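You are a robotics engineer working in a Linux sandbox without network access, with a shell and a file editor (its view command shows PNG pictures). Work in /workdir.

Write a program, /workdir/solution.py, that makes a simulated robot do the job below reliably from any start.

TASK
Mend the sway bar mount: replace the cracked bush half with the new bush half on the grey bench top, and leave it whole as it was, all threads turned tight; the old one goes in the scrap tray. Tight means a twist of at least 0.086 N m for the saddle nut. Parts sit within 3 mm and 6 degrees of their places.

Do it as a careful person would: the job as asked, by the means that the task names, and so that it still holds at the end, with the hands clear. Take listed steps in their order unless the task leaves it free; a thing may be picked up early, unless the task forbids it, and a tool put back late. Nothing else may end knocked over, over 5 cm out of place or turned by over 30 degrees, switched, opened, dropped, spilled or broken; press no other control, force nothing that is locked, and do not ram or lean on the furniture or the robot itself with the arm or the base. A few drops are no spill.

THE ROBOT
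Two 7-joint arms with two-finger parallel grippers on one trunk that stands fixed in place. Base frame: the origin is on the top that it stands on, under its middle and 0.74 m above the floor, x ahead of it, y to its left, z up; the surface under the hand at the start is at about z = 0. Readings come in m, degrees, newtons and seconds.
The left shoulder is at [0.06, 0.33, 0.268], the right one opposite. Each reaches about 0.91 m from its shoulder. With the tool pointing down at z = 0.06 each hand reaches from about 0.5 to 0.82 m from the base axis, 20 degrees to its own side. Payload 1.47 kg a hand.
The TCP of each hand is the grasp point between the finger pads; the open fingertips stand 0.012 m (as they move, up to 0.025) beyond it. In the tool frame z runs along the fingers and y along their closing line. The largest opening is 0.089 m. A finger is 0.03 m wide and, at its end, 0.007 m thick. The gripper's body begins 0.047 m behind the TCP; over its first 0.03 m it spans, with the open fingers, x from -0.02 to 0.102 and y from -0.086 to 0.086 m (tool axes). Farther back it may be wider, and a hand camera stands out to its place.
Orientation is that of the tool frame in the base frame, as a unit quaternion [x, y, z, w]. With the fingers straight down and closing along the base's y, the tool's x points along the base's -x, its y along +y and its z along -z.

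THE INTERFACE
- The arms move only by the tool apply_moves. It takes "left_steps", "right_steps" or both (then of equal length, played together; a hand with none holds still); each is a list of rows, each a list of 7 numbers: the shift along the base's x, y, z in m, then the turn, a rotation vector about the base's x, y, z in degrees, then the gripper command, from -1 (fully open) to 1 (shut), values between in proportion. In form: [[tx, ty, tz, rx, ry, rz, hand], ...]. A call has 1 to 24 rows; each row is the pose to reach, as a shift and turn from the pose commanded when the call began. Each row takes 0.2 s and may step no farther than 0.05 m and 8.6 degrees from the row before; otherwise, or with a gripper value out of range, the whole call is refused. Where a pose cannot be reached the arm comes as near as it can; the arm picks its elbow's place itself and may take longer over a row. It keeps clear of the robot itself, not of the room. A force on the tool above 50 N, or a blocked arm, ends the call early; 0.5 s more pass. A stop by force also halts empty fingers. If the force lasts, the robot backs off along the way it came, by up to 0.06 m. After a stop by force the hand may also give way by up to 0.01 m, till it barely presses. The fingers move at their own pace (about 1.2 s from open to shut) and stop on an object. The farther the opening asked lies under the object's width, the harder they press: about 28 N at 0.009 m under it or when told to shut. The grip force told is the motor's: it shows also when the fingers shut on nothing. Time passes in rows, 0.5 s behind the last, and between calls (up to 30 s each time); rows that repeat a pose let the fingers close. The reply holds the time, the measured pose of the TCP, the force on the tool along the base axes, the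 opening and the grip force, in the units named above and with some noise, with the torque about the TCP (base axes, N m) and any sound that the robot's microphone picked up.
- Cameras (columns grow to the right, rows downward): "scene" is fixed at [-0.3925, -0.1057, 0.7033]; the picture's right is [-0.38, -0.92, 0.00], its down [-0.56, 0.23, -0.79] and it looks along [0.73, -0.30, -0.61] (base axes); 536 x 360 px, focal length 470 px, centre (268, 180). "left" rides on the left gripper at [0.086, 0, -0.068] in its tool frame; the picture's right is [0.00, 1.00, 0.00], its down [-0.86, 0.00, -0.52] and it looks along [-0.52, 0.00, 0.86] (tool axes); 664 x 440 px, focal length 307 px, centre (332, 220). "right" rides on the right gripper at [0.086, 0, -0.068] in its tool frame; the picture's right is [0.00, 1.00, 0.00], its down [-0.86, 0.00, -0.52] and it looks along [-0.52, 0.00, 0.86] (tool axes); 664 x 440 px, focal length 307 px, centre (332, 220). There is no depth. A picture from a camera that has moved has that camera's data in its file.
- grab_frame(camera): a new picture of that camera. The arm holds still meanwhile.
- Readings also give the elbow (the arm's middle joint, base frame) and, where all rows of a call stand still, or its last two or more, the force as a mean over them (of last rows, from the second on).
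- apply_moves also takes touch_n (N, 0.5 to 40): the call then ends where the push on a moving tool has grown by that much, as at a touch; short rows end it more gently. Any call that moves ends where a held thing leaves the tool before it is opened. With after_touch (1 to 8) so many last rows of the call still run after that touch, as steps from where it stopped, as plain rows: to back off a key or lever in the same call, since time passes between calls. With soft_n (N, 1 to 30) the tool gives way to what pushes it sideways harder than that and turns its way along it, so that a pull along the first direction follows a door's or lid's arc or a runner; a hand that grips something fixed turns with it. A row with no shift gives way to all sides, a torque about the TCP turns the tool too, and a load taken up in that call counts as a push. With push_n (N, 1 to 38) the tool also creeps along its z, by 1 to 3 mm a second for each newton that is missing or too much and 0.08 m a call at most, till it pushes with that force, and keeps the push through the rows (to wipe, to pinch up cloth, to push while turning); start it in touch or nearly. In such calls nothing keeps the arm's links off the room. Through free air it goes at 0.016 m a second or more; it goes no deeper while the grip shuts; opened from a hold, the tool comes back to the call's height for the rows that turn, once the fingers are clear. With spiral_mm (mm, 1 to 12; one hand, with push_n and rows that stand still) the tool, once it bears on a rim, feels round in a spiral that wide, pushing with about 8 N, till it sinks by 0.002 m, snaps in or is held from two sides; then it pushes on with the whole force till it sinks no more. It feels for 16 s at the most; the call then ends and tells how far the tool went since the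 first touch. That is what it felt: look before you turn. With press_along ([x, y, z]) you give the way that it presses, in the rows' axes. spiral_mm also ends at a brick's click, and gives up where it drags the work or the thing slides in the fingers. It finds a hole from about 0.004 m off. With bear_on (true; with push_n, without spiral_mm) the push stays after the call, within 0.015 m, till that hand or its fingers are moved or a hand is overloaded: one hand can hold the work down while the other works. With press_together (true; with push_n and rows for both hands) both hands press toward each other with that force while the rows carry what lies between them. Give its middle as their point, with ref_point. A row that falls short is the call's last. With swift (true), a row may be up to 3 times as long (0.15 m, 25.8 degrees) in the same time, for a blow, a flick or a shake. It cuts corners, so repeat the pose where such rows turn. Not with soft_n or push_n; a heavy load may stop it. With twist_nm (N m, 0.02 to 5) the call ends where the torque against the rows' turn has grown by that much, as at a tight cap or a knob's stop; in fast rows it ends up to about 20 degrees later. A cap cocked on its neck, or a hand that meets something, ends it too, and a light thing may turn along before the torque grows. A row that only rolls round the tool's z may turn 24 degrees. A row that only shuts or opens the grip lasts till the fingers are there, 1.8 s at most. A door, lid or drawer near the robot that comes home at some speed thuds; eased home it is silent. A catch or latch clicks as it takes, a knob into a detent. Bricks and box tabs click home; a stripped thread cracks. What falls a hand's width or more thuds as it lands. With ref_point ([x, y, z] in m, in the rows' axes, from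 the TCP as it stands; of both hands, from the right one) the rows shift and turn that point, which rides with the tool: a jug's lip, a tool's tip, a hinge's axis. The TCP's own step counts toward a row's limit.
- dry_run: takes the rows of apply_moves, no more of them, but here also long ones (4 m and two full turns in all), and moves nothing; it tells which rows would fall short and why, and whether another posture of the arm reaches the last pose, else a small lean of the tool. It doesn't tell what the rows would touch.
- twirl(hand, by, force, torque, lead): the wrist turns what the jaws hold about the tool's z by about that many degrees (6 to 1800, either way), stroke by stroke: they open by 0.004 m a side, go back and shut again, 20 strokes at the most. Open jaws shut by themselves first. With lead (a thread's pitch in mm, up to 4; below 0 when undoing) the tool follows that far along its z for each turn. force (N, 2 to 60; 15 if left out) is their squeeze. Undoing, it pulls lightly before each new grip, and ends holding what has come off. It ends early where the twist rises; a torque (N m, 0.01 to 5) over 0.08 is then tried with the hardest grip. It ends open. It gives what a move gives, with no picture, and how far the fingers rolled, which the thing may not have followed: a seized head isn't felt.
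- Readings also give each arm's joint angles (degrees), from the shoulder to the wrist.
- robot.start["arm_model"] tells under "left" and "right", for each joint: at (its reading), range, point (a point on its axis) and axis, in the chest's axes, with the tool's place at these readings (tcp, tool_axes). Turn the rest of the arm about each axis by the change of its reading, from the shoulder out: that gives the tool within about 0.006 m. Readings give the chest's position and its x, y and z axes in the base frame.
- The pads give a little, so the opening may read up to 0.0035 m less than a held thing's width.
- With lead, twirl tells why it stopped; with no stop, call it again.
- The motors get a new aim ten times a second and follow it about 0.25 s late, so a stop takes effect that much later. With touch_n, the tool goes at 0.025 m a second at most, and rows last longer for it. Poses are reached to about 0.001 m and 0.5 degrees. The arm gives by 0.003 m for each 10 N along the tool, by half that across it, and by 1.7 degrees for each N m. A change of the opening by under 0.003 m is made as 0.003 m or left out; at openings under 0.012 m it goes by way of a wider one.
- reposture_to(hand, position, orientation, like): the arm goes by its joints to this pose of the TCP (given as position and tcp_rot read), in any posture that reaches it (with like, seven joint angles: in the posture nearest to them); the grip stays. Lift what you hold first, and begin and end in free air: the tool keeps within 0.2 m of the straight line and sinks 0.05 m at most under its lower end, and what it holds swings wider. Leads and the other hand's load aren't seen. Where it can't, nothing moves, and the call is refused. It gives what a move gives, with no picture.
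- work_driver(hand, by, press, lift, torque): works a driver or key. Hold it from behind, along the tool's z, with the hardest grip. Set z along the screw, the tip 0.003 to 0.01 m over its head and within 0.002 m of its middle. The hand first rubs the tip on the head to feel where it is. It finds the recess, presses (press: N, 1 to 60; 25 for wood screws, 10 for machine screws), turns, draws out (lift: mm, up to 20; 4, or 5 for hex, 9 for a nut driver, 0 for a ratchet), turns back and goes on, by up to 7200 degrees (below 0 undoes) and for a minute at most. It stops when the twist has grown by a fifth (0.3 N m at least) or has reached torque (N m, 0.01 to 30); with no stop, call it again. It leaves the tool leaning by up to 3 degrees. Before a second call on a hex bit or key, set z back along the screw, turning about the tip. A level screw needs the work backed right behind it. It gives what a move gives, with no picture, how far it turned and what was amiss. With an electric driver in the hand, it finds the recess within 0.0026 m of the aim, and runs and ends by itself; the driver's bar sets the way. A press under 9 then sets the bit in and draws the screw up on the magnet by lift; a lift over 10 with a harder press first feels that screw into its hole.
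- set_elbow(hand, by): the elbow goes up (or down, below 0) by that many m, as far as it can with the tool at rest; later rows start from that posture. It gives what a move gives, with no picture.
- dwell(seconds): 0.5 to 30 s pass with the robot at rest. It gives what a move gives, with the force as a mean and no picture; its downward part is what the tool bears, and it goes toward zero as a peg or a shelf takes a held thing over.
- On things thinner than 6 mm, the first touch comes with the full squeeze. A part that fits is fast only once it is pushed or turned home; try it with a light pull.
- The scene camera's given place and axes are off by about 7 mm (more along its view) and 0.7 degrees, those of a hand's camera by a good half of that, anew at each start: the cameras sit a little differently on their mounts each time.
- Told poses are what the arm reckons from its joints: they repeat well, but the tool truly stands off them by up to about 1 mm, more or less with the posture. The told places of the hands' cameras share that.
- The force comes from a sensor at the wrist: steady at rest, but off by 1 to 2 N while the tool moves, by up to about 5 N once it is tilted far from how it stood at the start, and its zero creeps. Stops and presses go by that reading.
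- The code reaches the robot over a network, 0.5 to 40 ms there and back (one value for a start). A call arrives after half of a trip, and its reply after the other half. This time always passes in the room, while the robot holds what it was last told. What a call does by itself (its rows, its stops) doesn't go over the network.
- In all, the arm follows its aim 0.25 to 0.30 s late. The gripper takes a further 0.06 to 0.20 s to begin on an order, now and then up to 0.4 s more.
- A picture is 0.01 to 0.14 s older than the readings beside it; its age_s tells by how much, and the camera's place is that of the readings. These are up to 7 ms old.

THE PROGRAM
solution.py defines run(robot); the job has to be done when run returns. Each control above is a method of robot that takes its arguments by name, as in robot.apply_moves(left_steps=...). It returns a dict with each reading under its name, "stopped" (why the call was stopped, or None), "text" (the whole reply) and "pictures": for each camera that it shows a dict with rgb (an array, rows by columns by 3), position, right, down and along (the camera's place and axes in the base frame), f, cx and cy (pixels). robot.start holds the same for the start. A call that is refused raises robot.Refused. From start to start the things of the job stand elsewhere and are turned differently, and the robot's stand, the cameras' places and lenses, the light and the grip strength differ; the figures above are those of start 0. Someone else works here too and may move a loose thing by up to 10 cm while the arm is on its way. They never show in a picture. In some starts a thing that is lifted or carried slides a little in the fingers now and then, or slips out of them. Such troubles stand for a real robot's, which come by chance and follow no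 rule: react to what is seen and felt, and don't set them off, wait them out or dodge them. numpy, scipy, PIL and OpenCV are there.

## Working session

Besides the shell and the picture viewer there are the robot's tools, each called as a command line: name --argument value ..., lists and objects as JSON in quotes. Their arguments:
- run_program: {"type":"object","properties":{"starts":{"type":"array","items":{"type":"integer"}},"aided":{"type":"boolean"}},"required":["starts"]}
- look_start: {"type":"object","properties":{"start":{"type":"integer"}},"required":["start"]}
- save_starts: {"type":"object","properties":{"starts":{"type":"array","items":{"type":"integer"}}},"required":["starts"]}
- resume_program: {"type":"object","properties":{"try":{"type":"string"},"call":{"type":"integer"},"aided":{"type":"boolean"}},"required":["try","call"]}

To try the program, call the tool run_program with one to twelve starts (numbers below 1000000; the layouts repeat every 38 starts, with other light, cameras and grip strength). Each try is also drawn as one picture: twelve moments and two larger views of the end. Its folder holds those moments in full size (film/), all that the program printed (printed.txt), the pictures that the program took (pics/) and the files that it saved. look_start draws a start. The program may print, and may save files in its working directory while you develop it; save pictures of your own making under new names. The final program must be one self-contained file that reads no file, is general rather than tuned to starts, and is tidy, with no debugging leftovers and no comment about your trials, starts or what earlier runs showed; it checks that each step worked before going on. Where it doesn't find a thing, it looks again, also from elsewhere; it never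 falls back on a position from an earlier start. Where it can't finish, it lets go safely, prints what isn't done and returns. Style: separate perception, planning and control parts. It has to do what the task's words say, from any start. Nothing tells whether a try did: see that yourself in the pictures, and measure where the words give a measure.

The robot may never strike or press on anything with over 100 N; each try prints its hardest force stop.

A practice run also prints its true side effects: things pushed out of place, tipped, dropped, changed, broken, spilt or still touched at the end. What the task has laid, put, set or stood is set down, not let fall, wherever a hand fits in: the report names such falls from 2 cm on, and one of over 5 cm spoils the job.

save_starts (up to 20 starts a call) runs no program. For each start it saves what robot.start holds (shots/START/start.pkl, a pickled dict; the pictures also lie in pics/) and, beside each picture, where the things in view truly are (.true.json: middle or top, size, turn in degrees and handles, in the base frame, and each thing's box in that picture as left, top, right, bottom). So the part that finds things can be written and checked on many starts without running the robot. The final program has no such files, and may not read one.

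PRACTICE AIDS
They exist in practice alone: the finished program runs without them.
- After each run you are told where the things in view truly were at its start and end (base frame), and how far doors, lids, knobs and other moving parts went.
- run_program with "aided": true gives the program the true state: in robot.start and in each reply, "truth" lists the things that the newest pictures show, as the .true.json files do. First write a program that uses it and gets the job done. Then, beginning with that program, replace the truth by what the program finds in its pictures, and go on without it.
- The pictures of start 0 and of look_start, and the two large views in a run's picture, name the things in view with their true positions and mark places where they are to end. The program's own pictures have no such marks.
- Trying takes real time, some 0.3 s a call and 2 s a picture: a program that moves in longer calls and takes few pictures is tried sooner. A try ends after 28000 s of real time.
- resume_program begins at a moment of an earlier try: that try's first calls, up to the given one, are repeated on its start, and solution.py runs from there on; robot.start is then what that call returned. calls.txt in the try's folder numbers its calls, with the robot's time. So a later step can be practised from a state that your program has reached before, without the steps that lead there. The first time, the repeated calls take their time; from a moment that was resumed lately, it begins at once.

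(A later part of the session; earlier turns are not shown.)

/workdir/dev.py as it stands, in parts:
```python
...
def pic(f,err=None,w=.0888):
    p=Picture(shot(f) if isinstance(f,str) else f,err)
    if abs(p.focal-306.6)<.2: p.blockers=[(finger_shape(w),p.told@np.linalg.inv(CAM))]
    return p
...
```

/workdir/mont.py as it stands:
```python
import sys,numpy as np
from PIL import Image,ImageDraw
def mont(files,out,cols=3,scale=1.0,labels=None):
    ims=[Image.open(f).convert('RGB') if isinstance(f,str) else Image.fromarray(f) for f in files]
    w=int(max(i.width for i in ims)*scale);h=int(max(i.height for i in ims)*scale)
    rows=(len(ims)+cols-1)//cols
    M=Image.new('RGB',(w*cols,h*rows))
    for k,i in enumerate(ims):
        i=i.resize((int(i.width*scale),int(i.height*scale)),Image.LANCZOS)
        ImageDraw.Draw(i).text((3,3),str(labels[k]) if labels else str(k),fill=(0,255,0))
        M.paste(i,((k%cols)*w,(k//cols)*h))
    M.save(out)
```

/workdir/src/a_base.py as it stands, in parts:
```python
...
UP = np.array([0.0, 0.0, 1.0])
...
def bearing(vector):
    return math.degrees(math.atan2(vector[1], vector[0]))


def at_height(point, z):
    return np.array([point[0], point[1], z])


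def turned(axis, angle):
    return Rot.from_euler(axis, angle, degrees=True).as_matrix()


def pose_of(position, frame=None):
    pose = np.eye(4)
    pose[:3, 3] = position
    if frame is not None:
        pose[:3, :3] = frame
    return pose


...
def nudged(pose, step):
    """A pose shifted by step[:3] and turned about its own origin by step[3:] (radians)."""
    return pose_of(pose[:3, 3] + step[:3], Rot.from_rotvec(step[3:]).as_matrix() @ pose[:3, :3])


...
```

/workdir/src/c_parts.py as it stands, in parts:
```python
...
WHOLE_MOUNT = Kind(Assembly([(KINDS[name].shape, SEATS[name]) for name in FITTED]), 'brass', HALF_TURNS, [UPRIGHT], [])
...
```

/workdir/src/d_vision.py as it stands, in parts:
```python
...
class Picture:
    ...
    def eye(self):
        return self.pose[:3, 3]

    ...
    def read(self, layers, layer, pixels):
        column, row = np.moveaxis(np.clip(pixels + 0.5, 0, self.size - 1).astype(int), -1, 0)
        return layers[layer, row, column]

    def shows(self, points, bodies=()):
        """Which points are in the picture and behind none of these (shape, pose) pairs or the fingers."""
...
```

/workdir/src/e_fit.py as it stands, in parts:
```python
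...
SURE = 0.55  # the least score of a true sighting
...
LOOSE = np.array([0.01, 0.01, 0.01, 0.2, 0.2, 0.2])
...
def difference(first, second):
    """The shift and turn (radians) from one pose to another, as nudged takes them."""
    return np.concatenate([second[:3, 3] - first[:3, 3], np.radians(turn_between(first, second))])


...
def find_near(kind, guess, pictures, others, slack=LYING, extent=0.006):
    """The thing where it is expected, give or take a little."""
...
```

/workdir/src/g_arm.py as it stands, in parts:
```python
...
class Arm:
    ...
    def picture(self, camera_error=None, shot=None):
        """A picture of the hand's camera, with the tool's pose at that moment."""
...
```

```bash
cd /workdir && cat src/i_job.py; cat /tmp/exp.py; cat dev.py; cat stateset.py; ls runs/046_start7 runs/046_start7/pics; ls shots | head -50
```

```text
# ---------------------------------------------------------------------------- control: the job

TIGHTEN_TO = 0.17  # N m, well over the least twist asked for
THREAD_LENGTH = 0.008
STACK = ['new half', 'bar', 'upper half', 'clamp']
PECKS = 0.0009 * np.array([(0, 0), (0, 0), (0, 1), (0, -1), (1, 0), (-1, 0)])  # shifts to try when a part does not go in
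SURVEY = [  # rounds of views: azimuth and distance from the arm's column, and the hand's lean
    [(62, 0.33, 25), (25, 0.33, 25), (-20, 0.33, 25)],
    [(0, 0.25, 0), (45, 0.25, 0), (85, 0.26, 15), (-50, 0.3, 20)],
    [(-30, 0.42, 35), (15, 0.42, 35), (55, 0.45, 20)],
]
CLOSE_VIEWS = [(0.22, 0, 15), (0.14, -65, 0), (0.14, 0, 0), (0.14, 65, 0), (0.18, 30, -12)]  # height, strain, lean


def travel_of(turn):
    """How far a nut goes along its stud in a turn of so many degrees."""
    return PITCH * turn / 360


class Job:
    def __init__(self, robot):
        self.arm, self.idle = Arm(robot, 'right'), Arm(robot, 'left')
        self.scene = Scene([np.zeros(3), self.arm.column, self.idle.column])
        self.hand = Hand(self.arm, self.scene)
        self.planner = self.hand.planner
        self.fittings = dict.fromkeys(STACK, 0)
        self.strokes = dict.fromkeys(NUTS, LONG_STROKE)

    def steps(self):
        """What is to be done, in its order."""
        steps = [('find the things', self.survey), ('make room', self.make_room), ('measure the mount', self.measure)]
        steps += [(f'take the {name} off', partial(self.take_off, name)) for name in NUTS + ['clamp', 'upper half', 'bar']]
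        steps += [('lay the cracked half in the tray', self.scrap)]
        steps += [(f'fit the {name}', partial(self.fit, name)) for name in STACK]
        steps += [(f'tighten the {name}', partial(self.screw_on, name)) for name in NUTS]
        return steps + [('check the mount', self.inspect)]

    def attempt(self, step):
        for _ in range(10):
            try:
                return step()
            except (Mishap, self.arm.robot.Refused) as mishap:
                note('MISHAP', mishap)
                last = mishap
            with suppress(Mishap, self.arm.robot.Refused):
                self.hand.recover()
        raise Trouble(last)

    def draw_in_idle_arm(self):
        idle, start = self.idle, self.idle.aim
        drawn = idle.column + 0.25 * heading(bearing(start[:3, 3] - idle.column))
        idle.follow([pose_of(at_height(point, 0.42), start[:3, :3]) for point in (start[:3, 3], drawn)], 0.045)

    def turn_away_idle_arm(self, point):
        """Swings the idle hand round its column and stretches it, so that its shoulder and elbow are off a point."""
        idle, azimuth = self.idle, bearing(point - self.idle.column) + 215
        swing = [idle.aim] + sweep(idle.aim, idle.column, azimuth - bearing(idle.aim[:3, 3] - idle.column), 8.0)
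        idle.follow(swing + [pose_of(idle.column + 0.4 * heading(azimuth) + 0.52 * UP, swing[-1][:3, :3])], 0.03)
        note('idle', idle.reading('joint angles'), idle.reading('elbow'))

    def make_room(self):
        mount = self.scene.middle('stand')
        if np.linalg.norm((mount - self.idle.column)[:2]) < 0.45:
            self.turn_away_idle_arm(mount)

    def survey(self):
        self.draw_in_idle_arm()
        self.hand.travel([raised(self.arm.aim, max(0.38 - self.arm.aim[2, 3], 0))])
        pictures = []
        for views in SURVEY:
            self.scene.poses = {}
            for azimuth, radius, lean in views:
                if self.hand.go_to(self.hand.view_over(self.arm.column + radius * heading(azimuth), 0.38, 0, lean)):
                    pictures.append(self.hand.look())
            missing = self.scene.survey(pictures, self.arm.column + 0.28 * heading(30), 0.55)
            if not missing:
                return
        if missing != ['leaflet']:
            raise Trouble(f'the {missing[-1]} is nowhere to be seen')

    def measure(self):
        mount = self.scene.middle('stand')
        self.hand.take_posture(self.arm.postures_for([mount])[0])
        pictures = []
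        for z, strain, lean in CLOSE_VIEWS:
            if self.hand.go_to(self.hand.view_over(mount, z, strain, lean)):
                pictures.append(self.hand.look())
        if not self.scene.calibrate(pictures):
            raise Mishap('the mount does not show well enough')
        note('mount at', self.scene.poses['stand'][:3, 3], bearing(self.scene.poses['stand'][:, 0]), 1000 * difference(np.eye(4), self.scene.camera_error))

    def take_off(self, name):
        hand = self.hand
        if self.scene.is_on_stud(name) and not hand.hold:
            self.unscrew(name)
        hand.take(name, self.planner.on_bench)
        hand.set_aside()

    def scrap(self):
        hand = self.hand
        goal = hand.bring('cracked half', self.planner.in_tray)
        before, picture = self.scene.poses['tray'], hand.see_hold()
        if not self.scene.check('tray', [picture]) or misfit(KINDS['tray'], self.scene.poses['tray'], before)[0] > 0.012:
            hand.set_aside()
            hand.locate('tray')
            raise Mishap('the tray has moved')
        if hand.lower(goal) > 0.006:
            raise Mishap('the cracked half does not reach the floor of the tray')
        hand.let_go(goal)
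        hand.locate('cracked half')
        if not self.scene.lies_in_tray('cracked half'):
            raise Mishap('the cracked half is not in the tray')

    def fit(self, name):
        """Seats a part and sees how it sits."""
        hand, scene = self.hand, self.scene
        under = STACK[:STACK.index(name)][-1:]
        if under and not scene.is_seated(under[0]):
            self.attempt(partial(self.fit, under[0]))
        self.fittings[name] += 1
        if self.put_in(name):
            hand.measure(name)
            if name == 'bar' and scene.is_in_mount(name):
                self.true_up_bar()
            if scene.is_seated(name):
                return
            if self.fittings[name] % 3:
                raise Mishap(f'the {name} does not sit right')
            hand.take(name, self.planner.on_bench)
        hand.set_aside()
        if under:
            hand.measure(under[0])
        raise Mishap(f'the {name} does not go home')

    def true_up_bar(self):
        """Slides and rolls the bar where it lies, till it is square in its seat."""
        hand, scene = self.hand, self.scene
        for _ in range(3):
            lies_low = scene.off_seat('bar')[0][2] < 0.001
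            if scene.bar_lies_true() or not lies_low or not hand.reach_for('bar', lambda: self.planner.wrenching('bar', 0)):
                return
            goal = nearest_twin(KINDS['bar'], scene.seat('bar'), scene.poses['bar'])
            goal[2, 3] = scene.poses['bar'][2, 3]
            self.arm.follow([hand.hold.tool_for(goal)] * 3, 0.001, touch_n=10)
            hand.let_go(goal)
            hand.measure('bar')

    def put_in(self, name):
        """Brings a part to its seat and lets go of it there. If it does not go in, it stays in the hand."""
        hand, scene = self.hand, self.scene
        fit = hand.bring_to_seat(name)
        if name == 'clamp':
            fit[:2, 3] += 0.7 * scene.off_seat('upper half')[0][:2]
        for x, y in PECKS:
            if self.sink_in(fit) if hand.hold.grip is BY_THE_RIMS else self.lay_in(pose_of((x, y, 0)) @ fit):
                hand.let_go(scene.poses['stand'] @ fit)
                return True
            hand.travel([raised(self.arm.aim, 0.004)])
        return False

    def lay_in(self, fit):
        """Lowers the held part till it bears. A squeezed half rides high on the bar, and sinks as it springs open."""
        early = 0.002 if self.hand.hold.squash == 1 else 0.015
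        return self.hand.lower(self.hand.aim_at_seat(fit), early) <= early

    def sink_in(self, fit):
        """Lowers the half into its seat as far as the fingers can go; it sinks the rest when they open.

        Its flanges have to be seen in line with the seat first, or they would jam as it springs open.
        """
        hand = self.hand
        seat, lag = hand.aim_at_seat(fit), np.zeros(3)
        for tolerance in (0.0007, 0.0008, 0.001, 0.0013):
            tool = hand.hold.tool_for(seat)
            if hand.feel_down(pose_of(lag) @ raised(tool, self.planner.crowding(tool, hand.hold)), 0.0) > 0.002:
                return False
            seat, lag = hand.aim_at_seat(fit), 0.7 * at_height((self.arm.aim - self.arm.pose)[:3, 3], 0)
            shift, turn = difference(seat, self.scene.poses[hand.hold.name]).reshape(2, 3) @ seat[:3, :3]
            note('in line', 1000 * shift, np.degrees(turn))
            if abs(shift[1]) + 0.015 * np.linalg.norm(turn[::2]) < tolerance:
                return True
        return False

    def regrip(self, start):
        """The poses and openings that let a nut go, roll the hand back to a pose and grip again."""
        aim = self.arm.aim
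        angle = wrap(tool_yaw(start) - tool_yaw(aim))
        over = rolled(start, -angle)
        poses = [aim] + filled([aim, over], 0.01, 6.0) + rolling(over, angle) + [start] * 2
        return poses, [self.hand.gape] * (len(poses) - 1) + [0]

    def work_nut(self, poses, openings=None, **options):
        outcome, hold = self.arm.play(poses, openings, **options), self.hand.hold
        self.scene.poses[hold.name] = self.arm.aim @ hold.pose
        if outcome not in ('done', 'twist') or not self.hand.fits(hold):
            self.hand.missing, self.hand.hold = hold.name, None
            raise Mishap(f'the fingers lost the flats of the {hold.name}')
        return outcome

    def stroke(self, start, angle):
        """Takes a new grip at a pose and turns the nut by an angle, anticlockwise as seen from above."""
        poses, openings = self.regrip(start)
        turn = rolling(start, angle)
        turn.append(raised(turn[-1], travel_of(angle)))
        self.work_nut(poses + turn, openings + [0] * len(turn))

    def comes_free(self, angle=0):
        """Pulls lightly on the held nut, turning it by an angle. Tells whether it follows."""
        before, pulled = self.arm.force[2], raised(self.arm.aim, 0.003)
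        poses = [pulled] + rolling(pulled, angle)
        self.hand.expect(self.arm.play(poses + [raised(poses[-1], travel_of(angle))] * 3))
        note('pull', before, self.arm.force[2])
        if abs(self.arm.force[2] - before) < 4.0:
            return True
        self.work_nut([raised(self.arm.aim, -0.003)])
        return False

    def grip_on_stud(self, name, way):
        """Grips a nut on its stud so that it can be turned one way: by short strokes where room is scarce."""
        planner = self.planner
        for planner.stroke in (LONG_STROKE, SHORT_STROKE):
            if self.hand.reach_for(name, lambda: planner.wrenching(name, way * planner.stroke)):
                return
        postures = self.arm.postures_for([self.scene.middle(name)])
        self.hand.take_posture(postures[postures.index(self.arm.posture) - 2])
        raise Mishap(f'the {name} is out of reach')

    def unscrew(self, name):
        """Turns a nut up its stud, and off it under a light pull, so that it does not catch again."""
        self.grip_on_stud(name, 1)
        start, stroke = self.arm.aim, self.planner.stroke
        self.strokes[name] = stroke
        left = THREAD_LENGTH - (self.scene.poses[name] - self.scene.seat(name))[2, 3]
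        for _ in range(0, 8 * 360, stroke):
            if left > 0.002:
                self.stroke(start, stroke)
            else:
                self.work_nut(*self.regrip(start))
                if self.comes_free(stroke):
                    return
            start = raised(start, travel_of(stroke) * (left > 0))
            left -= travel_of(stroke)
        raise Mishap(f'the {name} does not come off')

    def start_thread(self, name):
        """Sets a nut on its stud and turns it till it holds. Gives the hand's yaw before that turn."""
        hand, arm = self.hand, self.arm
        stroke = self.planner.stroke = self.strokes[name]
        seat = hand.aim_at_seat(hand.bring_to_seat(name))
        rise = hand.lower(seat, THREAD_LENGTH + 0.002)
        if abs(rise - THREAD_LENGTH) < 0.004:
            start = raised(arm.aim, -0.0008)
            turn = sweep(start, seat[:3, 3], -stroke, 8.0, -travel_of(stroke))
            hand.expect(arm.play([start] + turn + turn[-1:]))
            if not self.comes_free():
                self.scene.poses[name] = raised(spun(seat, seat[:3, 3], -stroke), THREAD_LENGTH - travel_of(stroke))
                return tool_yaw(start)
        hand.set_aside()
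        raise Mishap(f'the {name} did not take the thread')

    def run_down(self, upright, rise):
        """Turns the gripped nut down from this far above its seat till it bears. Gives the twist's zero."""
        stroke = self.planner.stroke
        while rise > 0.002:
            self.stroke(raised(upright, rise), -stroke)
            note('stroke', rise * 1000, self.arm.twist, self.arm.force)
            rise -= travel_of(stroke)
        for _ in range(0, 4 * 360, stroke):
            self.work_nut(*self.regrip(raised(upright, rise)))
            rest = self.arm.twist
            outcome = self.work_nut(rolling(self.arm.aim, -stroke, 8.0), twist_nm=0.06)
            note('stroke', outcome, rise * 1000, rest, self.arm.twist, self.arm.force)
            if outcome == 'twist':
                break
            rise = max(rise - travel_of(stroke), 0)
        return rest

    def tighten(self, rest):
        """Turns the gripped nut on in small steps. Tells whether it has come tight."""
        twists = [0, 0]
        while min(twists[-2:]) < TIGHTEN_TO and len(twists) < 24:
            self.work_nut([rolled(self.arm.aim, -1.2)] * 2)
            twists.append(self.arm.twist - rest)
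        note('twists', np.array(twists))
        return min(twists[-2:]) >= TIGHTEN_TO

    def screw_on(self, name):
        hand, scene = self.hand, self.scene
        if scene.is_on_stud(name) and not hand.hold:
            self.grip_on_stud(name, -1)
            yaw = tool_yaw(self.arm.aim)
        else:
            yaw = self.start_thread(name)
        seat, grip = scene.seat(name), hand.hold.grip
        upright = pose_of(seat[:3, 3] + (NUT.shape.middle[2] - grip.depth + tip_reach(grip.width)) * UP, pointing_down(yaw))
        rest = self.run_down(upright, max((scene.poses[name] - seat)[2, 3], 0))
        if wrap(tool_yaw(self.arm.aim) - yaw) < 15 - self.planner.stroke:
            self.work_nut(*self.regrip(rolled(self.arm.aim, 60)))
        tight = self.tighten(rest)
        hand.let_go(pose_of(seat[:3, 3], scene.poses[name][:3, :3]))
        hand.locate(name)
        if not tight or not scene.is_seated(name):
            raise Mishap(f'the {name} is not tight on its seat')

    def inspect(self):
        """Sees that the cracked half still lies in the tray, and that the mount is whole."""
        hand, scene = self.hand, self.scene
        hand.go_to(hand.view_over(scene.middle('tray'), 0.2))
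        for name in ('tray', 'cracked half'):
            hand.locate(name)
        if not scene.lies_in_tray('cracked half'):
            self.scrap()
        hand.measure('bar')
        self.true_up_bar()
        pictures = hand.two_views(scene.middle('stand'))
        hand.travel([raised(self.arm.aim, 0.1)])
        for name in ['clamp', 'bar'] + NUTS:
            if not (scene.check(name, pictures) and scene.is_seated(name)):
                raise Trouble(f'the {name} is not seen in its place')


def run(robot):
    job = Job(robot)
    steps = job.steps()
    for index, (words, step) in enumerate(steps):
        note('STEP', words, job.arm.reply['clock'], job, index)
        try:
            job.attempt(step)
        except Trouble as trouble:
            job.hand.stand_down()
            print(f'Stopped: {trouble}. Not done: ' + '; '.join(words for words, _ in steps[index:]) + '.')
            return
    print('The mount is mended.')
def _exp(self):
    self.draw_in_idle_arm()
    hand=self.hand
    hand.travel([raised(self.arm.aim, max(0.38 - self.arm.aim[2, 3], 0))])
    for azimuth, radius, lean in SURVEY[0]:
        if hand.go_to(hand.view_over(self.arm.column + radius * heading(azimuth), 0.38, 0, lean)): hand.look()
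    self.scene.set_mount(pose_of((.212,-.255,0),turned('z',-45)))
    mount=self.scene.middle('stand')
    hand.take_posture(self.arm.postures_for([mount])[0])
    for z, strain, lean in CLOSE_VIEWS:
        print(hand.go_to(hand.view_over(mount, z, strain, lean)),end=' '); hand.look()
    for x,y,z,strain in ((.066,0,.14,0),(-.066,0,.14,0),(.066,0,.13,50),(-.066,0,.13,-50),(0,.05,.16,0),(0,0,.14,0)):
        print(hand.go_to(hand.view_over(placed(self.scene.poses['stand'],(x,y,0)), z, strain)),end=' '); hand.look()
Job.steps=lambda self:[('x',partial(_exp,self))]
import glob,json,time,pickle,sys
for _f in sorted(glob.glob('/workdir/src/[a-z]*_*.py')): exec(compile(open(_f).read(),_f,'exec'))
from mont import mont
def shot(f):
    c=json.load(open(f.replace('.png','.json'))); c={k:np.array(v) for k,v in c.items()}; c['rgb']=cv2.imread(f)[...,::-1].copy(); return c
CAM=pose_of([.0865,0,-.068],Rot.from_matrix(np.column_stack([[0,1,0],[-.857,0,-.515],[-.515,0,.857]])).as_matrix())
def pic(f,err=None,w=.0888):
    p=Picture(shot(f) if isinstance(f,str) else f,err)
    if abs(p.focal-306.6)<.2: p.blockers=[(finger_shape(w),p.told@np.linalg.inv(CAM))]
    return p
def overlay(pic,bodies,s=2,box=None,gamma=1.4):
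    im=(255*(pic.rgb/255)**(1/gamma)).astype('u1'); im=cv2.resize(im,None,fx=s,fy=s,interpolation=cv2.INTER_CUBIC)
    allp=[]
    for i,(sh,po) in enumerate(bodies):
        p,w=pic.outline(sh,po,bodies[:i]+bodies[i+1:])
        uv=pic.project(p); allp.append(uv)
        for u,v in (uv+.5)*s-.5: cv2.circle(im,(int(round(u)),int(round(v))),1,[(0,255,0),(0,255,255),(255,0,255),(80,120,255),(255,255,255)][i%5],-1)
    if isinstance(box,str):
        a=np.vstack(allp); box=np.r_[np.maximum(a.min(0)-20,0),a.max(0)+20].astype(int)
    if box is not None: im=im[box[1]*s:box[3]*s,box[0]*s:box[2]*s]
    return im
def show(s):
    if s is None: return 'None'
    return '%s yaw %.1f tilt %.1f  e %.2f c %.2f n %d s %.2f'%(s.pose[:3,3].round(4),bearing(s.pose[:,0]),math.degrees(math.acos(np.clip(s.pose[2,2],-1,1))),s.edges,s.colour,s.count,s.score)
exec(open('/workdir/dropset.py').read())
class FakeArm(Arm):
    def __init__(s,posture,aim=None):
        s.mirror=1; s.column=np.array([.06,-.33,0]); s.posture=posture; s.asked=FULL_OPENING
        s.aim=pose_of([.3,-.33,.2],pointing_down(-50)) if aim is None else aim
    wound=0.0
    def can_follow(s,p): return True
def load_state(run,k,posture=None):
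    st=pickle.load(open(f'/workdir/runs/{run}/state{k}.pkl','rb'))
    sc=Scene([np.zeros(3),np.array([.06,-.33,0]),np.array([.06,.33,0])]); sc.poses=dict(st['poses']); sc.camera_error=st['err']
    return sc,Planner(FakeArm(posture or st['posture'],st['aim']),sc)
runs/046_start7:
calls.txt
film
film.png
log.txt
pics
printed.txt
solution.py
state0.pkl

runs/046_start7/pics:
000_left.json
000_left.png
000_right.json
000_right.png
000_scene.json
000_scene.png
007_right.json
007_right.png
011_right.json
011_right.png
014_right.json
014_right.png
021_right.json
021_right.png
025_right.json
025_right.png
028_right.json
028_right.png
032_right.json
032_right.png
035_right.json
035_right.png
038_right.json
038_right.png
042_right.json
042_right.png
045_right.json
045_right.png
048_right.json
048_right.png
052_right.json
052_right.png
055_right.json
055_right.png
0
1
10
11
12
13
14
15
16
17
18
19
2
20
21
22
23
24
25
26
27
28
29
3
30
31
32
33
34
35
36
37
4
5
6
7
8
9
```

```bash
cd /workdir && cat > cal1.py <<'E'
exec(open('/workdir/dev.py').read())
TRUE=pose_of((.212,-.255,0),turned('z',-45))
def load(s):
    fs=sorted(glob.glob(f'runs/046_start{s}/pics/*_right.png'))[1:]
    return [pic(f) for f in fs]
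def calib(views,mount,err,wob=(1.5e-4,.0015),fix=False,sp=None):
    spreads = np.array([0.02, 0.02, 1e-4, 0.002, 0.002, 0.2] + [0.004] * 3 + [0.008] * 3) if sp is None else sp.copy()
    if fix: spreads[:6]=1e-6
    wobble = np.diag(np.array([wob[0]] * 3 + [wob[1]] * 3) ** 2)
    roots = [np.linalg.cholesky(np.linalg.inv(np.linalg.inv(seen.firmness + np.eye(6)) + wobble)).T for _, seen in views]
    level = pose_of(at_height(mount[:3, 3], 0), turned('z', bearing(mount[:, 0])))
    def unpack(values):
        return nudged(level, values[:6] * spreads[:6]), nudged(np.eye(4), values[6:] * spreads[6:])
    def errors(values):
        pose, error = unpack(values)
        return np.concatenate([values] + [root @ difference(seen.pose, picture.pose @ np.linalg.inv(picture.told @ error) @ pose) for (picture, seen), root in zip(views, roots)])
    first = np.concatenate([np.zeros(6), difference(np.eye(4), err)]) / spreads
    return unpack(least_squares(errors, first, loss='soft_l1', f_scale=3.0).x)
if __name__=='__main__':
  for s in map(int,sys.argv[1:]):
    P=load(s); err=np.eye(4); views={}
    for rnd in range(2):
        for k in list(range(3,len(P)))+[0,1,2]:
            p=P[k]; p.pose=p.told@err
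            if not p.shows(TRUE[None,:3,3]+.03*UP)[0]: continue
            seen=find_near(WHOLE_MOUNT,TRUE,[p],[],LOOSE,.012)
            if seen.score>SURE: views[k]=(p,seen)
            else: views.pop(k,None)
            if views: _,err=calib(list(views.values()),TRUE,err,(5e-4,.003),True)
    print('start',s,'err',(1000*difference(np.eye(4),err)).round(1))
    out={}
    for k,(p,seen) in sorted(views.items()):
        m=p.told@err@np.linalg.inv(p.pose)@seen.pose
        print(k,'e%.2f n%d'%(seen.edges,seen.count),(1000*difference(TRUE,m)).round(1),'sd',(1000*np.sqrt(np.diag(np.linalg.inv(seen.firmness+np.eye(6))))).round(2))
        out[k]=(p.told,p.pose,tuple(seen))
    pickle.dump((out,err),open(f'/tmp/cal{s}.pkl','wb'))
E
(python3 cal1.py 7 8 9 11 > /tmp/o1 2>&1 & python3 cal1.py 2 14 16 18 > /tmp/o2 2>&1; wait); cat /tmp/o1 /tmp/o2
```

```text
start 7 err [-2.1 -1.3 -1.  -7.8 10.1 -2.8]
0 e0.74 n1138 [ 0.7  5.8 -0.5  7.6  3.5 -1.4] sd [0.29 0.54 0.8  4.84 4.87 2.95]
1 e0.73 n1188 [ 1.7  4.9 -1.6 10.5  8.2 -4.8] sd [0.45 0.26 0.84 4.47 4.43 2.6 ]
2 e0.75 n972 [ 4.6  2.4  1.1  3.6 -3.2  3.9] sd [0.61 0.61 1.06 4.2  4.19 1.96]
3 e0.80 n876 [ 0.3 -2.2  1.5 -6.6 -2.4  1.6] sd [0.16 0.16 0.35 2.78 2.76 1.19]
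4 e0.76 n1054 [-2.1 -3.2  0.7 -0.9 -0.3  1.6] sd [0.1  0.11 0.15 1.9  1.76 0.95]
5 e0.81 n860 [-1.  -0.3  0.1  0.9 10.4  3.1] sd [0.14 0.12 0.16 1.92 2.08 0.93]
6 e0.75 n1050 [-3.1  0.9  0.  -5.6 11.7  2.9] sd [0.12 0.12 0.14 2.04 2.05 1.09]
7 e0.76 n1016 [-2.5  1.5  0.1  1.5 11.6  5. ] sd [0.15 0.13 0.18 2.13 2.22 1.15]
8 e0.78 n834 [-1.9 -0.   0.7  1.7  8.1  4.6] sd [0.18 0.18 0.2  2.27 2.24 1.28]
9 e0.81 n699 [-0.7 -0.1 -0.1  4.  10.8  3.3] sd [0.18 0.13 0.18 2.23 2.53 1.32]
10 e0.77 n771 [-2.3  1.3  0.1 -6.7  5.7  3.6] sd [0.17 0.16 0.22 2.34 2.56 1.6 ]
11 e0.79 n599 [-0.6 -2.6 -0.  -2.2 12.2  1.6] sd [0.15 0.17 0.16 2.73 2.56 1.22]
12 e0.77 n1092 [-1.9  0.   0.5  3.6 12.5  2. ] sd [0.13 0.11 0.17 1.94 2.08 1.16]
13 e0.81 n857 [-1.5 -0.3  0.4  0.9 11.5  3.6] sd [0.14 0.12 0.16 1.94 2.1  0.95]
start 8 err [-1.2 -9.4  9.4 13.7  2.9 12.8]
0 e0.76 n1152 [ 0.5  1.4 -0.6  3.4  5.9 -2.8] sd [0.27 0.53 0.75 4.68 4.4  2.77]
1 e0.76 n1188 [-0.4  0.8 -0.8  0.7 11.  -5.2] sd [0.44 0.25 0.76 4.15 4.13 2.51]
2 e0.77 n984 [-0.3  0.3 -0.3  2.8  1.7 -0.4] sd [0.59 0.58 0.97 3.96 3.94 1.85]
3 e0.82 n859 [ 0.3 -0.3  1.  -6.  -4.4  0.6] sd [0.16 0.16 0.31 2.77 2.74 1.21]
4 e0.80 n1072 [-0.6  0.6  0.4  2.2 -2.8  0.6] sd [0.1  0.1  0.12 1.73 1.77 0.91]
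5 e0.82 n874 [-0.3  0.4 -0.1  1.1  3.1 -0.1] sd [0.12 0.11 0.14 1.75 1.9  0.86]
6 e0.79 n1034 [ 0.6  0.4  0.2 -2.2  1.8 -0.3] sd [0.11 0.11 0.12 1.86 1.86 1.01]
7 e0.81 n999 [-0.1  0.3 -0.1  1.5  3.5  0.6] sd [0.13 0.11 0.16 1.93 2.01 1.01]
8 e0.80 n819 [-0.7  0.2  0.4  1.2  2.7  1.8] sd [0.17 0.17 0.17 2.07 2.09 1.29]
9 e0.83 n705 [ 0.4  0.4  0.2  1.6 -1.9  2.6] sd [0.16 0.13 0.14 2.14 2.47 1.06]
10 e0.79 n804 [-0.2 -0.1  0.  -6.4  1.6  1.4] sd [0.16 0.14 0.18 2.06 2.16 1.4 ]
11 e0.81 n651 [-0.3  0.1 -0.1  2.   4.9  0.1] sd [0.14 0.15 0.13 2.35 2.31 0.98]
12 e0.79 n1088 [-0.3  0.1  0.1  2.9  3.9 -0.7] sd [0.12 0.11 0.14 1.79 1.91 1.03]
13 e0.81 n878 [-0.5  0.1  0.1 -0.3  4.1  0.5] sd [0.12 0.11 0.14 1.75 1.9  0.87]
start 9 err [ 0.3  6.2  1.3 -1.8  8.4  4.7]
0 e0.76 n1144 [ 1.5  0.4  0.   5.3  1.8 -6.2] sd [0.27 0.52 0.76 4.58 4.52 2.75]
1 e0.75 n1188 [ 0.8 -0.6 -0.3  2.3  8.4 -8.4] sd [0.43 0.25 0.79 4.31 4.31 2.5 ]
2 e0.79 n1000 [ 0.2 -0.7 -0.1  1.  -0.4 -3.9] sd [0.58 0.58 1.   4.07 4.11 1.88]
3 e0.83 n871 [ 0.4 -0.3  0.8 -1.8 -4.4 -2.1] sd [0.16 0.16 0.34 2.85 2.82 1.23]
4 e0.81 n1056 [-0.   0.9  0.7  3.8 -6.5 -3.2] sd [0.1  0.1  0.14 1.76 1.72 0.91]
5 e0.84 n839 [-0.3  0.4 -0.   3.6  2.3 -0.4] sd [0.14 0.12 0.16 1.92 2.05 0.87]
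6 e0.79 n1052 [ 0.6  0.6 -0.2  1.5  0.8 -3.3] sd [0.1  0.11 0.13 1.83 1.87 0.95]
7 e0.81 n978 [ 0.1  0.8  0.1  4.7  2.2 -1.9] sd [0.15 0.13 0.18 2.15 2.25 1.1 ]
8 e0.79 n843 [-0.4  0.3  0.1  3.2  0.  -0.6] sd [0.16 0.17 0.19 2.16 2.14 1.18]
9 e0.83 n677 [ 0.2  1.2 -0.1  9.3  2.5 -0.5] sd [0.18 0.14 0.18 2.29 2.59 1.27]
10 e0.79 n779 [ 0.6  0.2  0.  -6.1 -4.5 -1.6] sd [0.17 0.15 0.21 2.29 2.42 1.6 ]
11 e0.81 n605 [-0.5  0.7 -0.1  5.7  6.5 -3.1] sd [0.16 0.17 0.16 2.78 2.7  1.14]
12 e0.78 n1072 [-0.   0.8  0.   6.9  1.9 -3.3] sd [0.13 0.11 0.16 1.87 1.99 1.08]
13 e0.84 n777 [-0.4  0.3 -0.   2.1  4.7 -1.9] sd [0.14 0.13 0.16 1.98 2.08 0.93]
start 11 err [ 3.8 -2.4  9.5  6.5 -1.9 -0.6]
0 e0.70 n1068 [ 0.2 -1.2  0.1 -0.1  5.3  0.4] sd [0.35 0.55 0.87 5.36 5.29 3.44]
1 e0.72 n1186 [ -1.8  -1.3  -2.4   8.4  14.6 -12.1] sd [0.46 0.26 0.83 4.52 4.48 2.69]
2 e0.74 n1002 [-1.3 -0.1 -2.   1.   1.2 -2.3] sd [0.61 0.62 1.04 4.25 4.28 1.97]
3 e0.82 n851 [ 1.1  0.1  0.5 -4.9 -8.  -1.2] sd [0.15 0.15 0.31 2.52 2.52 1.22]
4 e0.77 n1062 [  1.4   0.8   0.1  -1.  -10.2  -3. ] sd [0.11 0.11 0.14 1.84 1.89 0.99]
5 e0.80 n778 [-0.   0.3  0.3 -0.3  3.1  0.8] sd [0.14 0.13 0.15 2.06 2.12 1.08]
6 e0.73 n1050 [ 0.8 -0.3 -0.1  0.6  0.3 -2.8] sd [0.11 0.11 0.13 1.92 1.93 1.03]
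7 e0.78 n911 [ 0.8 -0.   0.   2.4 -0.5 -3.8] sd [0.16 0.13 0.18 2.09 2.29 1.13]
8 e0.78 n841 [ 1.1  0.3 -0.1  1.4 -4.  -4.3] sd [0.17 0.18 0.19 2.08 2.07 1.33]
9 e0.80 n683 [ 0.4  0.1 -0.   4.  -5.3 -0. ] sd [0.16 0.13 0.16 2.03 2.23 1.21]
10 e0.75 n817 [ 0.7 -0.9 -0.6 -9.3 -5.4 -1. ] sd [0.16 0.15 0.19 2.21 2.37 1.43]
11 e0.79 n602 [ 0.2  1.   0.2  5.2  2.2 -2.8] sd [0.14 0.15 0.15 2.54 2.42 1.17]
12 e0.76 n1058 [ 0.2  0.3 -0.3  2.2  1.3 -3.6] sd [0.12 0.11 0.16 1.83 2.01 1.09]
13 e0.80 n775 [ 0.2  0.   0.  -0.2  0.5 -2.2] sd [0.14 0.13 0.16 1.93 2.05 0.96]
start 2 err [-0.4 -2.6  9.   7.  -2.3 -1. ]
0 e0.77 n1136 [ 0.5  0.5  0.2  4.8  6.5 -2.9] sd [0.27 0.5  0.71 4.43 4.35 2.68]
1 e0.79 n1186 [ 0.  -0.3 -0.3 -0.7 10.2 -5.4] sd [0.42 0.24 0.74 4.03 4.09 2.39]
2 e0.79 n985 [-0.1 -0.2  0.1  2.5  1.  -1.6] sd [0.58 0.58 0.97 4.03 4.03 1.87]
3 e0.83 n868 [-0.1 -0.3  0.4 -7.8 -1.7  0.8] sd [0.16 0.16 0.3  2.69 2.64 1.22]
4 e0.81 n1060 [ 0.   0.6 -0.1 -0.5 -3.6 -1.8] sd [0.1  0.1  0.13 1.67 1.81 0.87]
5 e0.83 n849 [ 0.1  0.4  0.1  1.3  1.4 -1.3] sd [0.13 0.12 0.14 1.89 1.95 0.88]
6 e0.80 n1046 [ 0.6 -0.   0.2 -3.7  1.6 -1.4] sd [0.1  0.1  0.12 1.72 1.71 0.92]
7 e0.82 n982 [0.3 0.2 0.2 3.3 0.6 0.4] sd [0.13 0.12 0.15 1.98 2.05 0.98]
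8 e0.82 n828 [-0.1  0.2 -0.  -0.5 -0.5 -0.6] sd [0.16 0.16 0.17 2.07 2.03 1.16]
9 e0.83 n679 [ 0.1  0.3  0.2  2.7 -1.5  1.1] sd [0.17 0.13 0.16 2.15 2.53 1.2 ]
10 e0.80 n783 [ 0.4 -0.2  0.1 -4.6 -0.7 -1.3] sd [0.16 0.14 0.18 2.14 2.2  1.51]
11 e0.79 n567 [-0.   0.5 -0.2  2.8  2.8 -2. ] sd [0.15 0.16 0.14 2.72 2.63 1.08]
12 e0.81 n1068 [-0.1  0.7 -0.   4.3  0.6 -1.4] sd [0.12 0.11 0.15 1.84 1.9  1.01]
13 e0.82 n836 [-0.   0.3 -0.2  1.1  1.5 -1.5] sd [0.13 0.12 0.15 1.88 1.96 0.87]
start 14 err [ 0.3 -3.1  2.1  5.2 -5.5 -2.8]
0 e0.79 n1090 [ 0.4  0.6  0.5  3.9  5.2 -0.6] sd [0.31 0.53 0.76 4.8  4.84 3.  ]
1 e0.78 n1188 [-0.4  0.1 -0.7  1.5 10.2 -4.3] sd [0.44 0.25 0.78 4.23 4.29 2.49]
2 e0.76 n980 [-0.1 -0.1 -0.   1.7  1.4 -0.5] sd [0.6  0.59 1.01 4.07 4.07 1.88]
3 e0.83 n876 [ 0.3 -0.6  0.6 -7.1 -4.7  0.7] sd [0.17 0.16 0.32 2.73 2.71 1.26]
4 e0.81 n1064 [-0.4  0.2  0.3 -0.6 -1.8 -1.1] sd [0.1  0.1  0.13 1.76 1.84 0.91]
5 e0.82 n872 [-0.3  0.3 -0.1  1.2  3.  -1.4] sd [0.13 0.12 0.15 1.86 1.99 0.89]
6 e0.79 n1048 [ 0.3 -0.1  0.2 -4.8  1.   0.3] sd [0.11 0.11 0.13 1.88 1.82 1.  ]
7 e0.81 n1010 [ 0.2  0.5 -0.1  2.4  0.3 -0. ] sd [0.13 0.12 0.17 2.01 2.08 1.02]
8 e0.80 n834 [-0.3  0.2 -0.   0.1  0.9  0.1] sd [0.17 0.18 0.18 2.16 2.14 1.17]
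9 e0.83 n715 [ 0.5 -0.1 -0.2  0.6 -3.3  1.7] sd [0.16 0.13 0.15 2.13 2.42 1.1 ]
10 e0.81 n783 [ 0.3 -0.2  0.  -7.4 -2.5 -1.2] sd [0.16 0.15 0.2  2.18 2.35 1.42]
11 e0.80 n641 [-0.1  0.4 -0.1  2.4  2.5 -1.5] sd [0.15 0.16 0.15 2.61 2.61 1.05]
12 e0.79 n1096 [-0.2  0.5 -0.   4.3  0.  -0.8] sd [0.12 0.11 0.15 1.86 1.94 1.04]
13 e0.84 n873 [-0.1  0.7  0.   1.9  3.  -1.6] sd [0.13 0.12 0.15 1.88 2.01 0.9 ]
start 16 err [ 2.6 -1.5  3.5 -1.9  4.9 -0.7]
0 e0.75 n1054 [0.3 0.6 0.9 4.2 3.4 1.8] sd [0.33 0.53 0.82 5.06 5.06 3.28]
1 e0.77 n1188 [-0.1 -0.3 -0.5  1.6  9.6 -8.5] sd [0.44 0.24 0.79 4.2  4.24 2.48]
2 e0.78 n988 [-0.1 -0.4 -0.2  1.2  1.2 -1.3] sd [0.58 0.59 0.99 4.03 4.01 1.86]
3 e0.84 n861 [ 0.1 -0.1  0.4 -5.  -6.9 -0.6] sd [0.16 0.16 0.32 2.71 2.68 1.24]
4 e0.82 n1064 [-0.   0.8  0.  -1.4 -3.8 -2. ] sd [0.11 0.1  0.13 1.78 1.89 0.92]
5 e0.83 n799 [ 0.1  0.4 -0.1  0.5  2.2 -0.5] sd [0.13 0.12 0.15 1.9  1.99 0.92]
6 e0.79 n1056 [ 0.6  0.3  0.1 -0.2  2.8 -1.5] sd [0.11 0.11 0.13 1.85 1.9  0.98]
7 e0.81 n985 [ 0.3  0.5 -0.2  3.9  1.  -1.6] sd [0.14 0.12 0.16 2.03 2.11 1.06]
8 e0.81 n846 [ 0.2  0.3 -0.  -0.6 -1.6 -0.6] sd [0.16 0.17 0.18 2.09 2.03 1.16]
9 e0.83 n692 [ 0.4  0.5  0.1  3.9 -2.1  1.1] sd [0.18 0.14 0.17 2.31 2.7  1.22]
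10 e0.81 n782 [ 0.6 -0.3  0.1 -8.3 -2.4 -0.2] sd [0.16 0.15 0.2  2.22 2.33 1.54]
11 e0.80 n627 [-0.8  0.7 -0.2  2.2  4.2 -3.8] sd [0.15 0.16 0.14 2.58 2.52 1.09]
12 e0.78 n1082 [-0.1  0.5 -0.   5.   0.6 -1. ] sd [0.12 0.11 0.15 1.81 1.9  1.06]
13 e0.82 n801 [-0.2 -0.1 -0.1 -0.9  3.5  0.6] sd [0.13 0.12 0.15 1.98 2.04 1.01]
start 18 err [-0.8 -0.8  1.  -4.1 -1.  -5.1]
0 e0.78 n1128 [ 0.1  0.8 -0.1  5.4  7.3 -0.4] sd [0.29 0.53 0.75 4.66 4.68 2.86]
1 e0.77 n1188 [-0.3  0.4 -0.3  1.2 10.7 -2.7] sd [0.43 0.25 0.79 4.23 4.28 2.48]
2 e0.77 n975 [0.2 0.2 0.5 2.6 1.6 0.5] sd [0.58 0.58 1.   4.1  4.09 1.88]
3 e0.83 n874 [ 0.1 -0.8  0.2 -7.9 -4.8  0.5] sd [0.16 0.16 0.32 2.7  2.68 1.26]
4 e0.81 n1064 [-0.  -0.4  0.4 -2.1 -2.8 -1. ] sd [0.1  0.1  0.14 1.81 1.79 0.92]
5 e0.83 n861 [-0.5  0.2 -0.  -0.7  4.2  0.5] sd [0.13 0.12 0.15 1.89 2.02 0.92]
6 e0.80 n1052 [-0.7  0.   0.1 -2.5  4.2  0.2] sd [0.11 0.11 0.13 1.85 1.87 0.99]
7 e0.80 n1002 [-0.3  0.6 -0.   1.3  2.5  0.7] sd [0.14 0.12 0.17 2.08 2.13 1.04]
8 e0.80 n836 [-0.5 -0.3  0.1 -1.7  2.4  1.1] sd [0.16 0.17 0.18 2.15 2.12 1.18]
9 e0.82 n692 [ 0.4 -0.1  0.1  0.7 -1.5  2.8] sd [0.18 0.14 0.17 2.28 2.7  1.24]
10 e0.79 n764 [-0.2 -0.2 -0.1 -7.9 -0.9 -1.1] sd [0.17 0.16 0.21 2.32 2.4  1.72]
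11 e0.81 n628 [-0.2 -0.3  0.1  0.7  5.4 -0.6] sd [0.15 0.16 0.15 2.66 2.65 1.08]
12 e0.79 n1082 [-0.   0.  -0.2  2.4  1.1 -0.3] sd [0.12 0.11 0.16 1.88 1.97 1.07]
13 e0.83 n860 [-0.5  0.1  0.  -1.4  4.2  1. ] sd [0.13 0.12 0.15 1.89 2.01 0.91]
```

```bash
cd /workdir && python3 - <<'E'
import json,glob
for s in (7,8):
    for f in glob.glob(f'shots/{s}/pics/*scene*.true.json'):
        d=json.load(open(f)); print(s,json.dumps(d)[:1500])
E
cat runs/046_start7/calls.txt | head -70; grep -a "mount at" runs/045_start7/log.txt; cat runs/046_start7/pics/025_right.json; cat runs/046_start8/pics/025_right.json
```

```text
7 {"time_s": 0.0, "things": [{"name": "bush half", "centre": [0.331, -0.486, 0.014], "size": [0.065, 0.044, 0.029], "yaw": -79.0, "tilt": 0, "foot_top_z": [0.0, 0.029], "box": [303, 285, 334, 325]}, {"name": "bar stub", "centre": [0.212, -0.255, 0.048], "size": [0.053, 0.124, 0.046], "yaw": -45.0, "tilt": 3, "foot_top_z": [0.024, 0.073], "box": [243, 181, 301, 218]}, {"name": "bush half", "centre": [0.212, -0.255, 0.063], "size": [0.065, 0.044, 0.029], "yaw": -45.0, "tilt": 180, "foot_top_z": [0.049, 0.078], "box": [255, 179, 290, 210]}, {"name": "saddle clamp", "centre": [0.212, -0.255, 0.066], "size": [0.164, 0.032, 0.034], "yaw": -45.0, "tilt": 0, "foot_top_z": [0.049, 0.083], "box": [245, 178, 302, 223]}, {"name": "saddle nut", "centre": [0.165, -0.208, 0.061], "size": [0.021, 0.02, 0.013], "yaw": -45.0, "tilt": 0, "foot_top_z": [0.054, 0.067], "box": [250, 175, 260, 184]}, {"name": "saddle nut", "centre": [0.259, -0.301, 0.061], "size": [0.021, 0.02, 0.013], "yaw": -45.0, "tilt": 0, "foot_top_z": [0.054, 0.067], "box": [286, 206, 297, 217]}, {"name": "cracked bush half", "centre": [0.212, -0.255, 0.034], "size": [0.065, 0.044, 0.029], "yaw": -45.0, "tilt":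 0, "foot_top_z": [0.02, 0.049], "box": [267, 203, 290, 219]}, {"name": "tray", "top": [0.466, -0.355, 0.004], "size": [0.144, 0.114], "yaw": -70.0}, {"name": "leaflet", "centre": [0.322, -0.002, 0.133], "size": [0.42, 0.193, 0.265], "yaw": -48.0, "tilt": 0, "foot_top_z": [0.0, 0.265], "box": [257, 31, 417, 216]}, {"name"
8 {"time_s": 0.0, "things": [{"name": "bush half", "centre": [0.195, -0.456, 0.014], "size": [0.065, 0.044, 0.029], "yaw": -97.0, "tilt": 0, "foot_top_z": [0.0, 0.029], "box": [221, 251, 245, 275]}, {"name": "bar stub", "centre": [0.212, -0.255, 0.048], "size": [0.053, 0.124, 0.046], "yaw": -45.0, "tilt": 3, "foot_top_z": [0.024, 0.073], "box": [232, 134, 291, 182]}, {"name": "bush half", "centre": [0.212, -0.255, 0.063], "size": [0.065, 0.044, 0.029], "yaw": -45.0, "tilt": 180, "foot_top_z": [0.049, 0.078], "box": [243, 136, 279, 176]}, {"name": "saddle clamp", "centre": [0.212, -0.255, 0.066], "size": [0.164, 0.032, 0.034], "yaw": -45.0, "tilt": 0, "foot_top_z": [0.049, 0.083], "box": [233, 124, 278, 176]}, {"name": "saddle nut", "centre": [0.165, -0.208, 0.061], "size": [0.021, 0.02, 0.013], "yaw": -45.0, "tilt": 0, "foot_top_z": [0.054, 0.067], "box": [238, 127, 248, 138]}, {"name": "saddle nut", "centre": [0.259, -0.301, 0.061], "size": [0.021, 0.02, 0.013], "yaw": -45.0, "tilt": 0, "foot_top_z": [0.054, 0.067]}, {"name": "tray", "top": [0.407, -0.351, 0.004], "size": [0.144, 0.114], "yaw": 136.0}, {"name": "leaflet", "centre": [0.51, -0.108, 0.133], "size": [0.42, 0.193, 0.265], "yaw": -45.0, "tilt": 0, "foot_top_z": [0.0, 0.265], "box": [313, 0, 536, 223]}, {"name": "scrap tray", "centre": [0.407, -0.351, 0.015], "size": [0.15, 0.12, 0.03], "yaw": 136.0, "tilt": 0, "foot_top_z": [0.0, 0.03]}]}
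1 2.7 s apply_moves
2 3.9 s apply_moves
3 3.9 s dry_run
4 8.5 s apply_moves
5 12.6 s apply_moves
6 12.7 s grab_frame
7 12.8 s dry_run
8 14.6 s apply_moves
9 14.6 s grab_frame
10 14.8 s dry_run
11 17.1 s apply_moves
12 17.1 s grab_frame
13 17.3 s dry_run
14 19.0 s apply_moves
15 24.2 s reposture_to
16 24.3 s dry_run
17 28.1 s apply_moves
18 28.1 s grab_frame
19 28.2 s dry_run
20 30.6 s apply_moves
21 30.6 s grab_frame
22 30.8 s dry_run
23 33.1 s apply_moves
24 33.1 s grab_frame
25 33.3 s dry_run
26 35.6 s apply_moves
27 35.7 s grab_frame
28 35.8 s dry_run
29 37.4 s apply_moves
30 37.4 s grab_frame
31 37.5 s dry_run
32 39.9 s apply_moves
33 39.9 s grab_frame
34 40.1 s dry_run
35 42.0 s apply_moves
36 42.1 s grab_frame
37 42.2 s dry_run
38 43.6 s apply_moves
39 43.6 s grab_frame
40 43.8 s dry_run
41 46.3 s apply_moves
42 46.4 s grab_frame
43 46.5 s dry_run
44 48.0 s apply_moves
45 48.1 s grab_frame
46 48.2 s dry_run
47 49.2 s apply_moves
48 49.2 s grab_frame
mount at [0.2085, -0.256, 0.0001] -46.3407 [1.6, 0.5, 0.2, -5.0, -3.0, 21.2]
{"position": [0.1994, -0.3401, 0.2079], "right": [-0.9883, 0.152, 0.0074], "down": [0.1334, 0.8429, 0.5212], "along": [0.0731, 0.5162, -0.8534], "f": 306.6, "cx": 332.0, "cy": 220.0, "age_s": 0.019}{"position": [0.1996, -0.34, 0.2086], "right": [-0.9886, 0.1502, -0.0004], "down": [0.1286, 0.8479, 0.5142], "along": [0.0775, 0.5083, -0.8577], "f": 306.6, "cx": 332.0, "cy": 220.0, "age_s": 0.032}
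```

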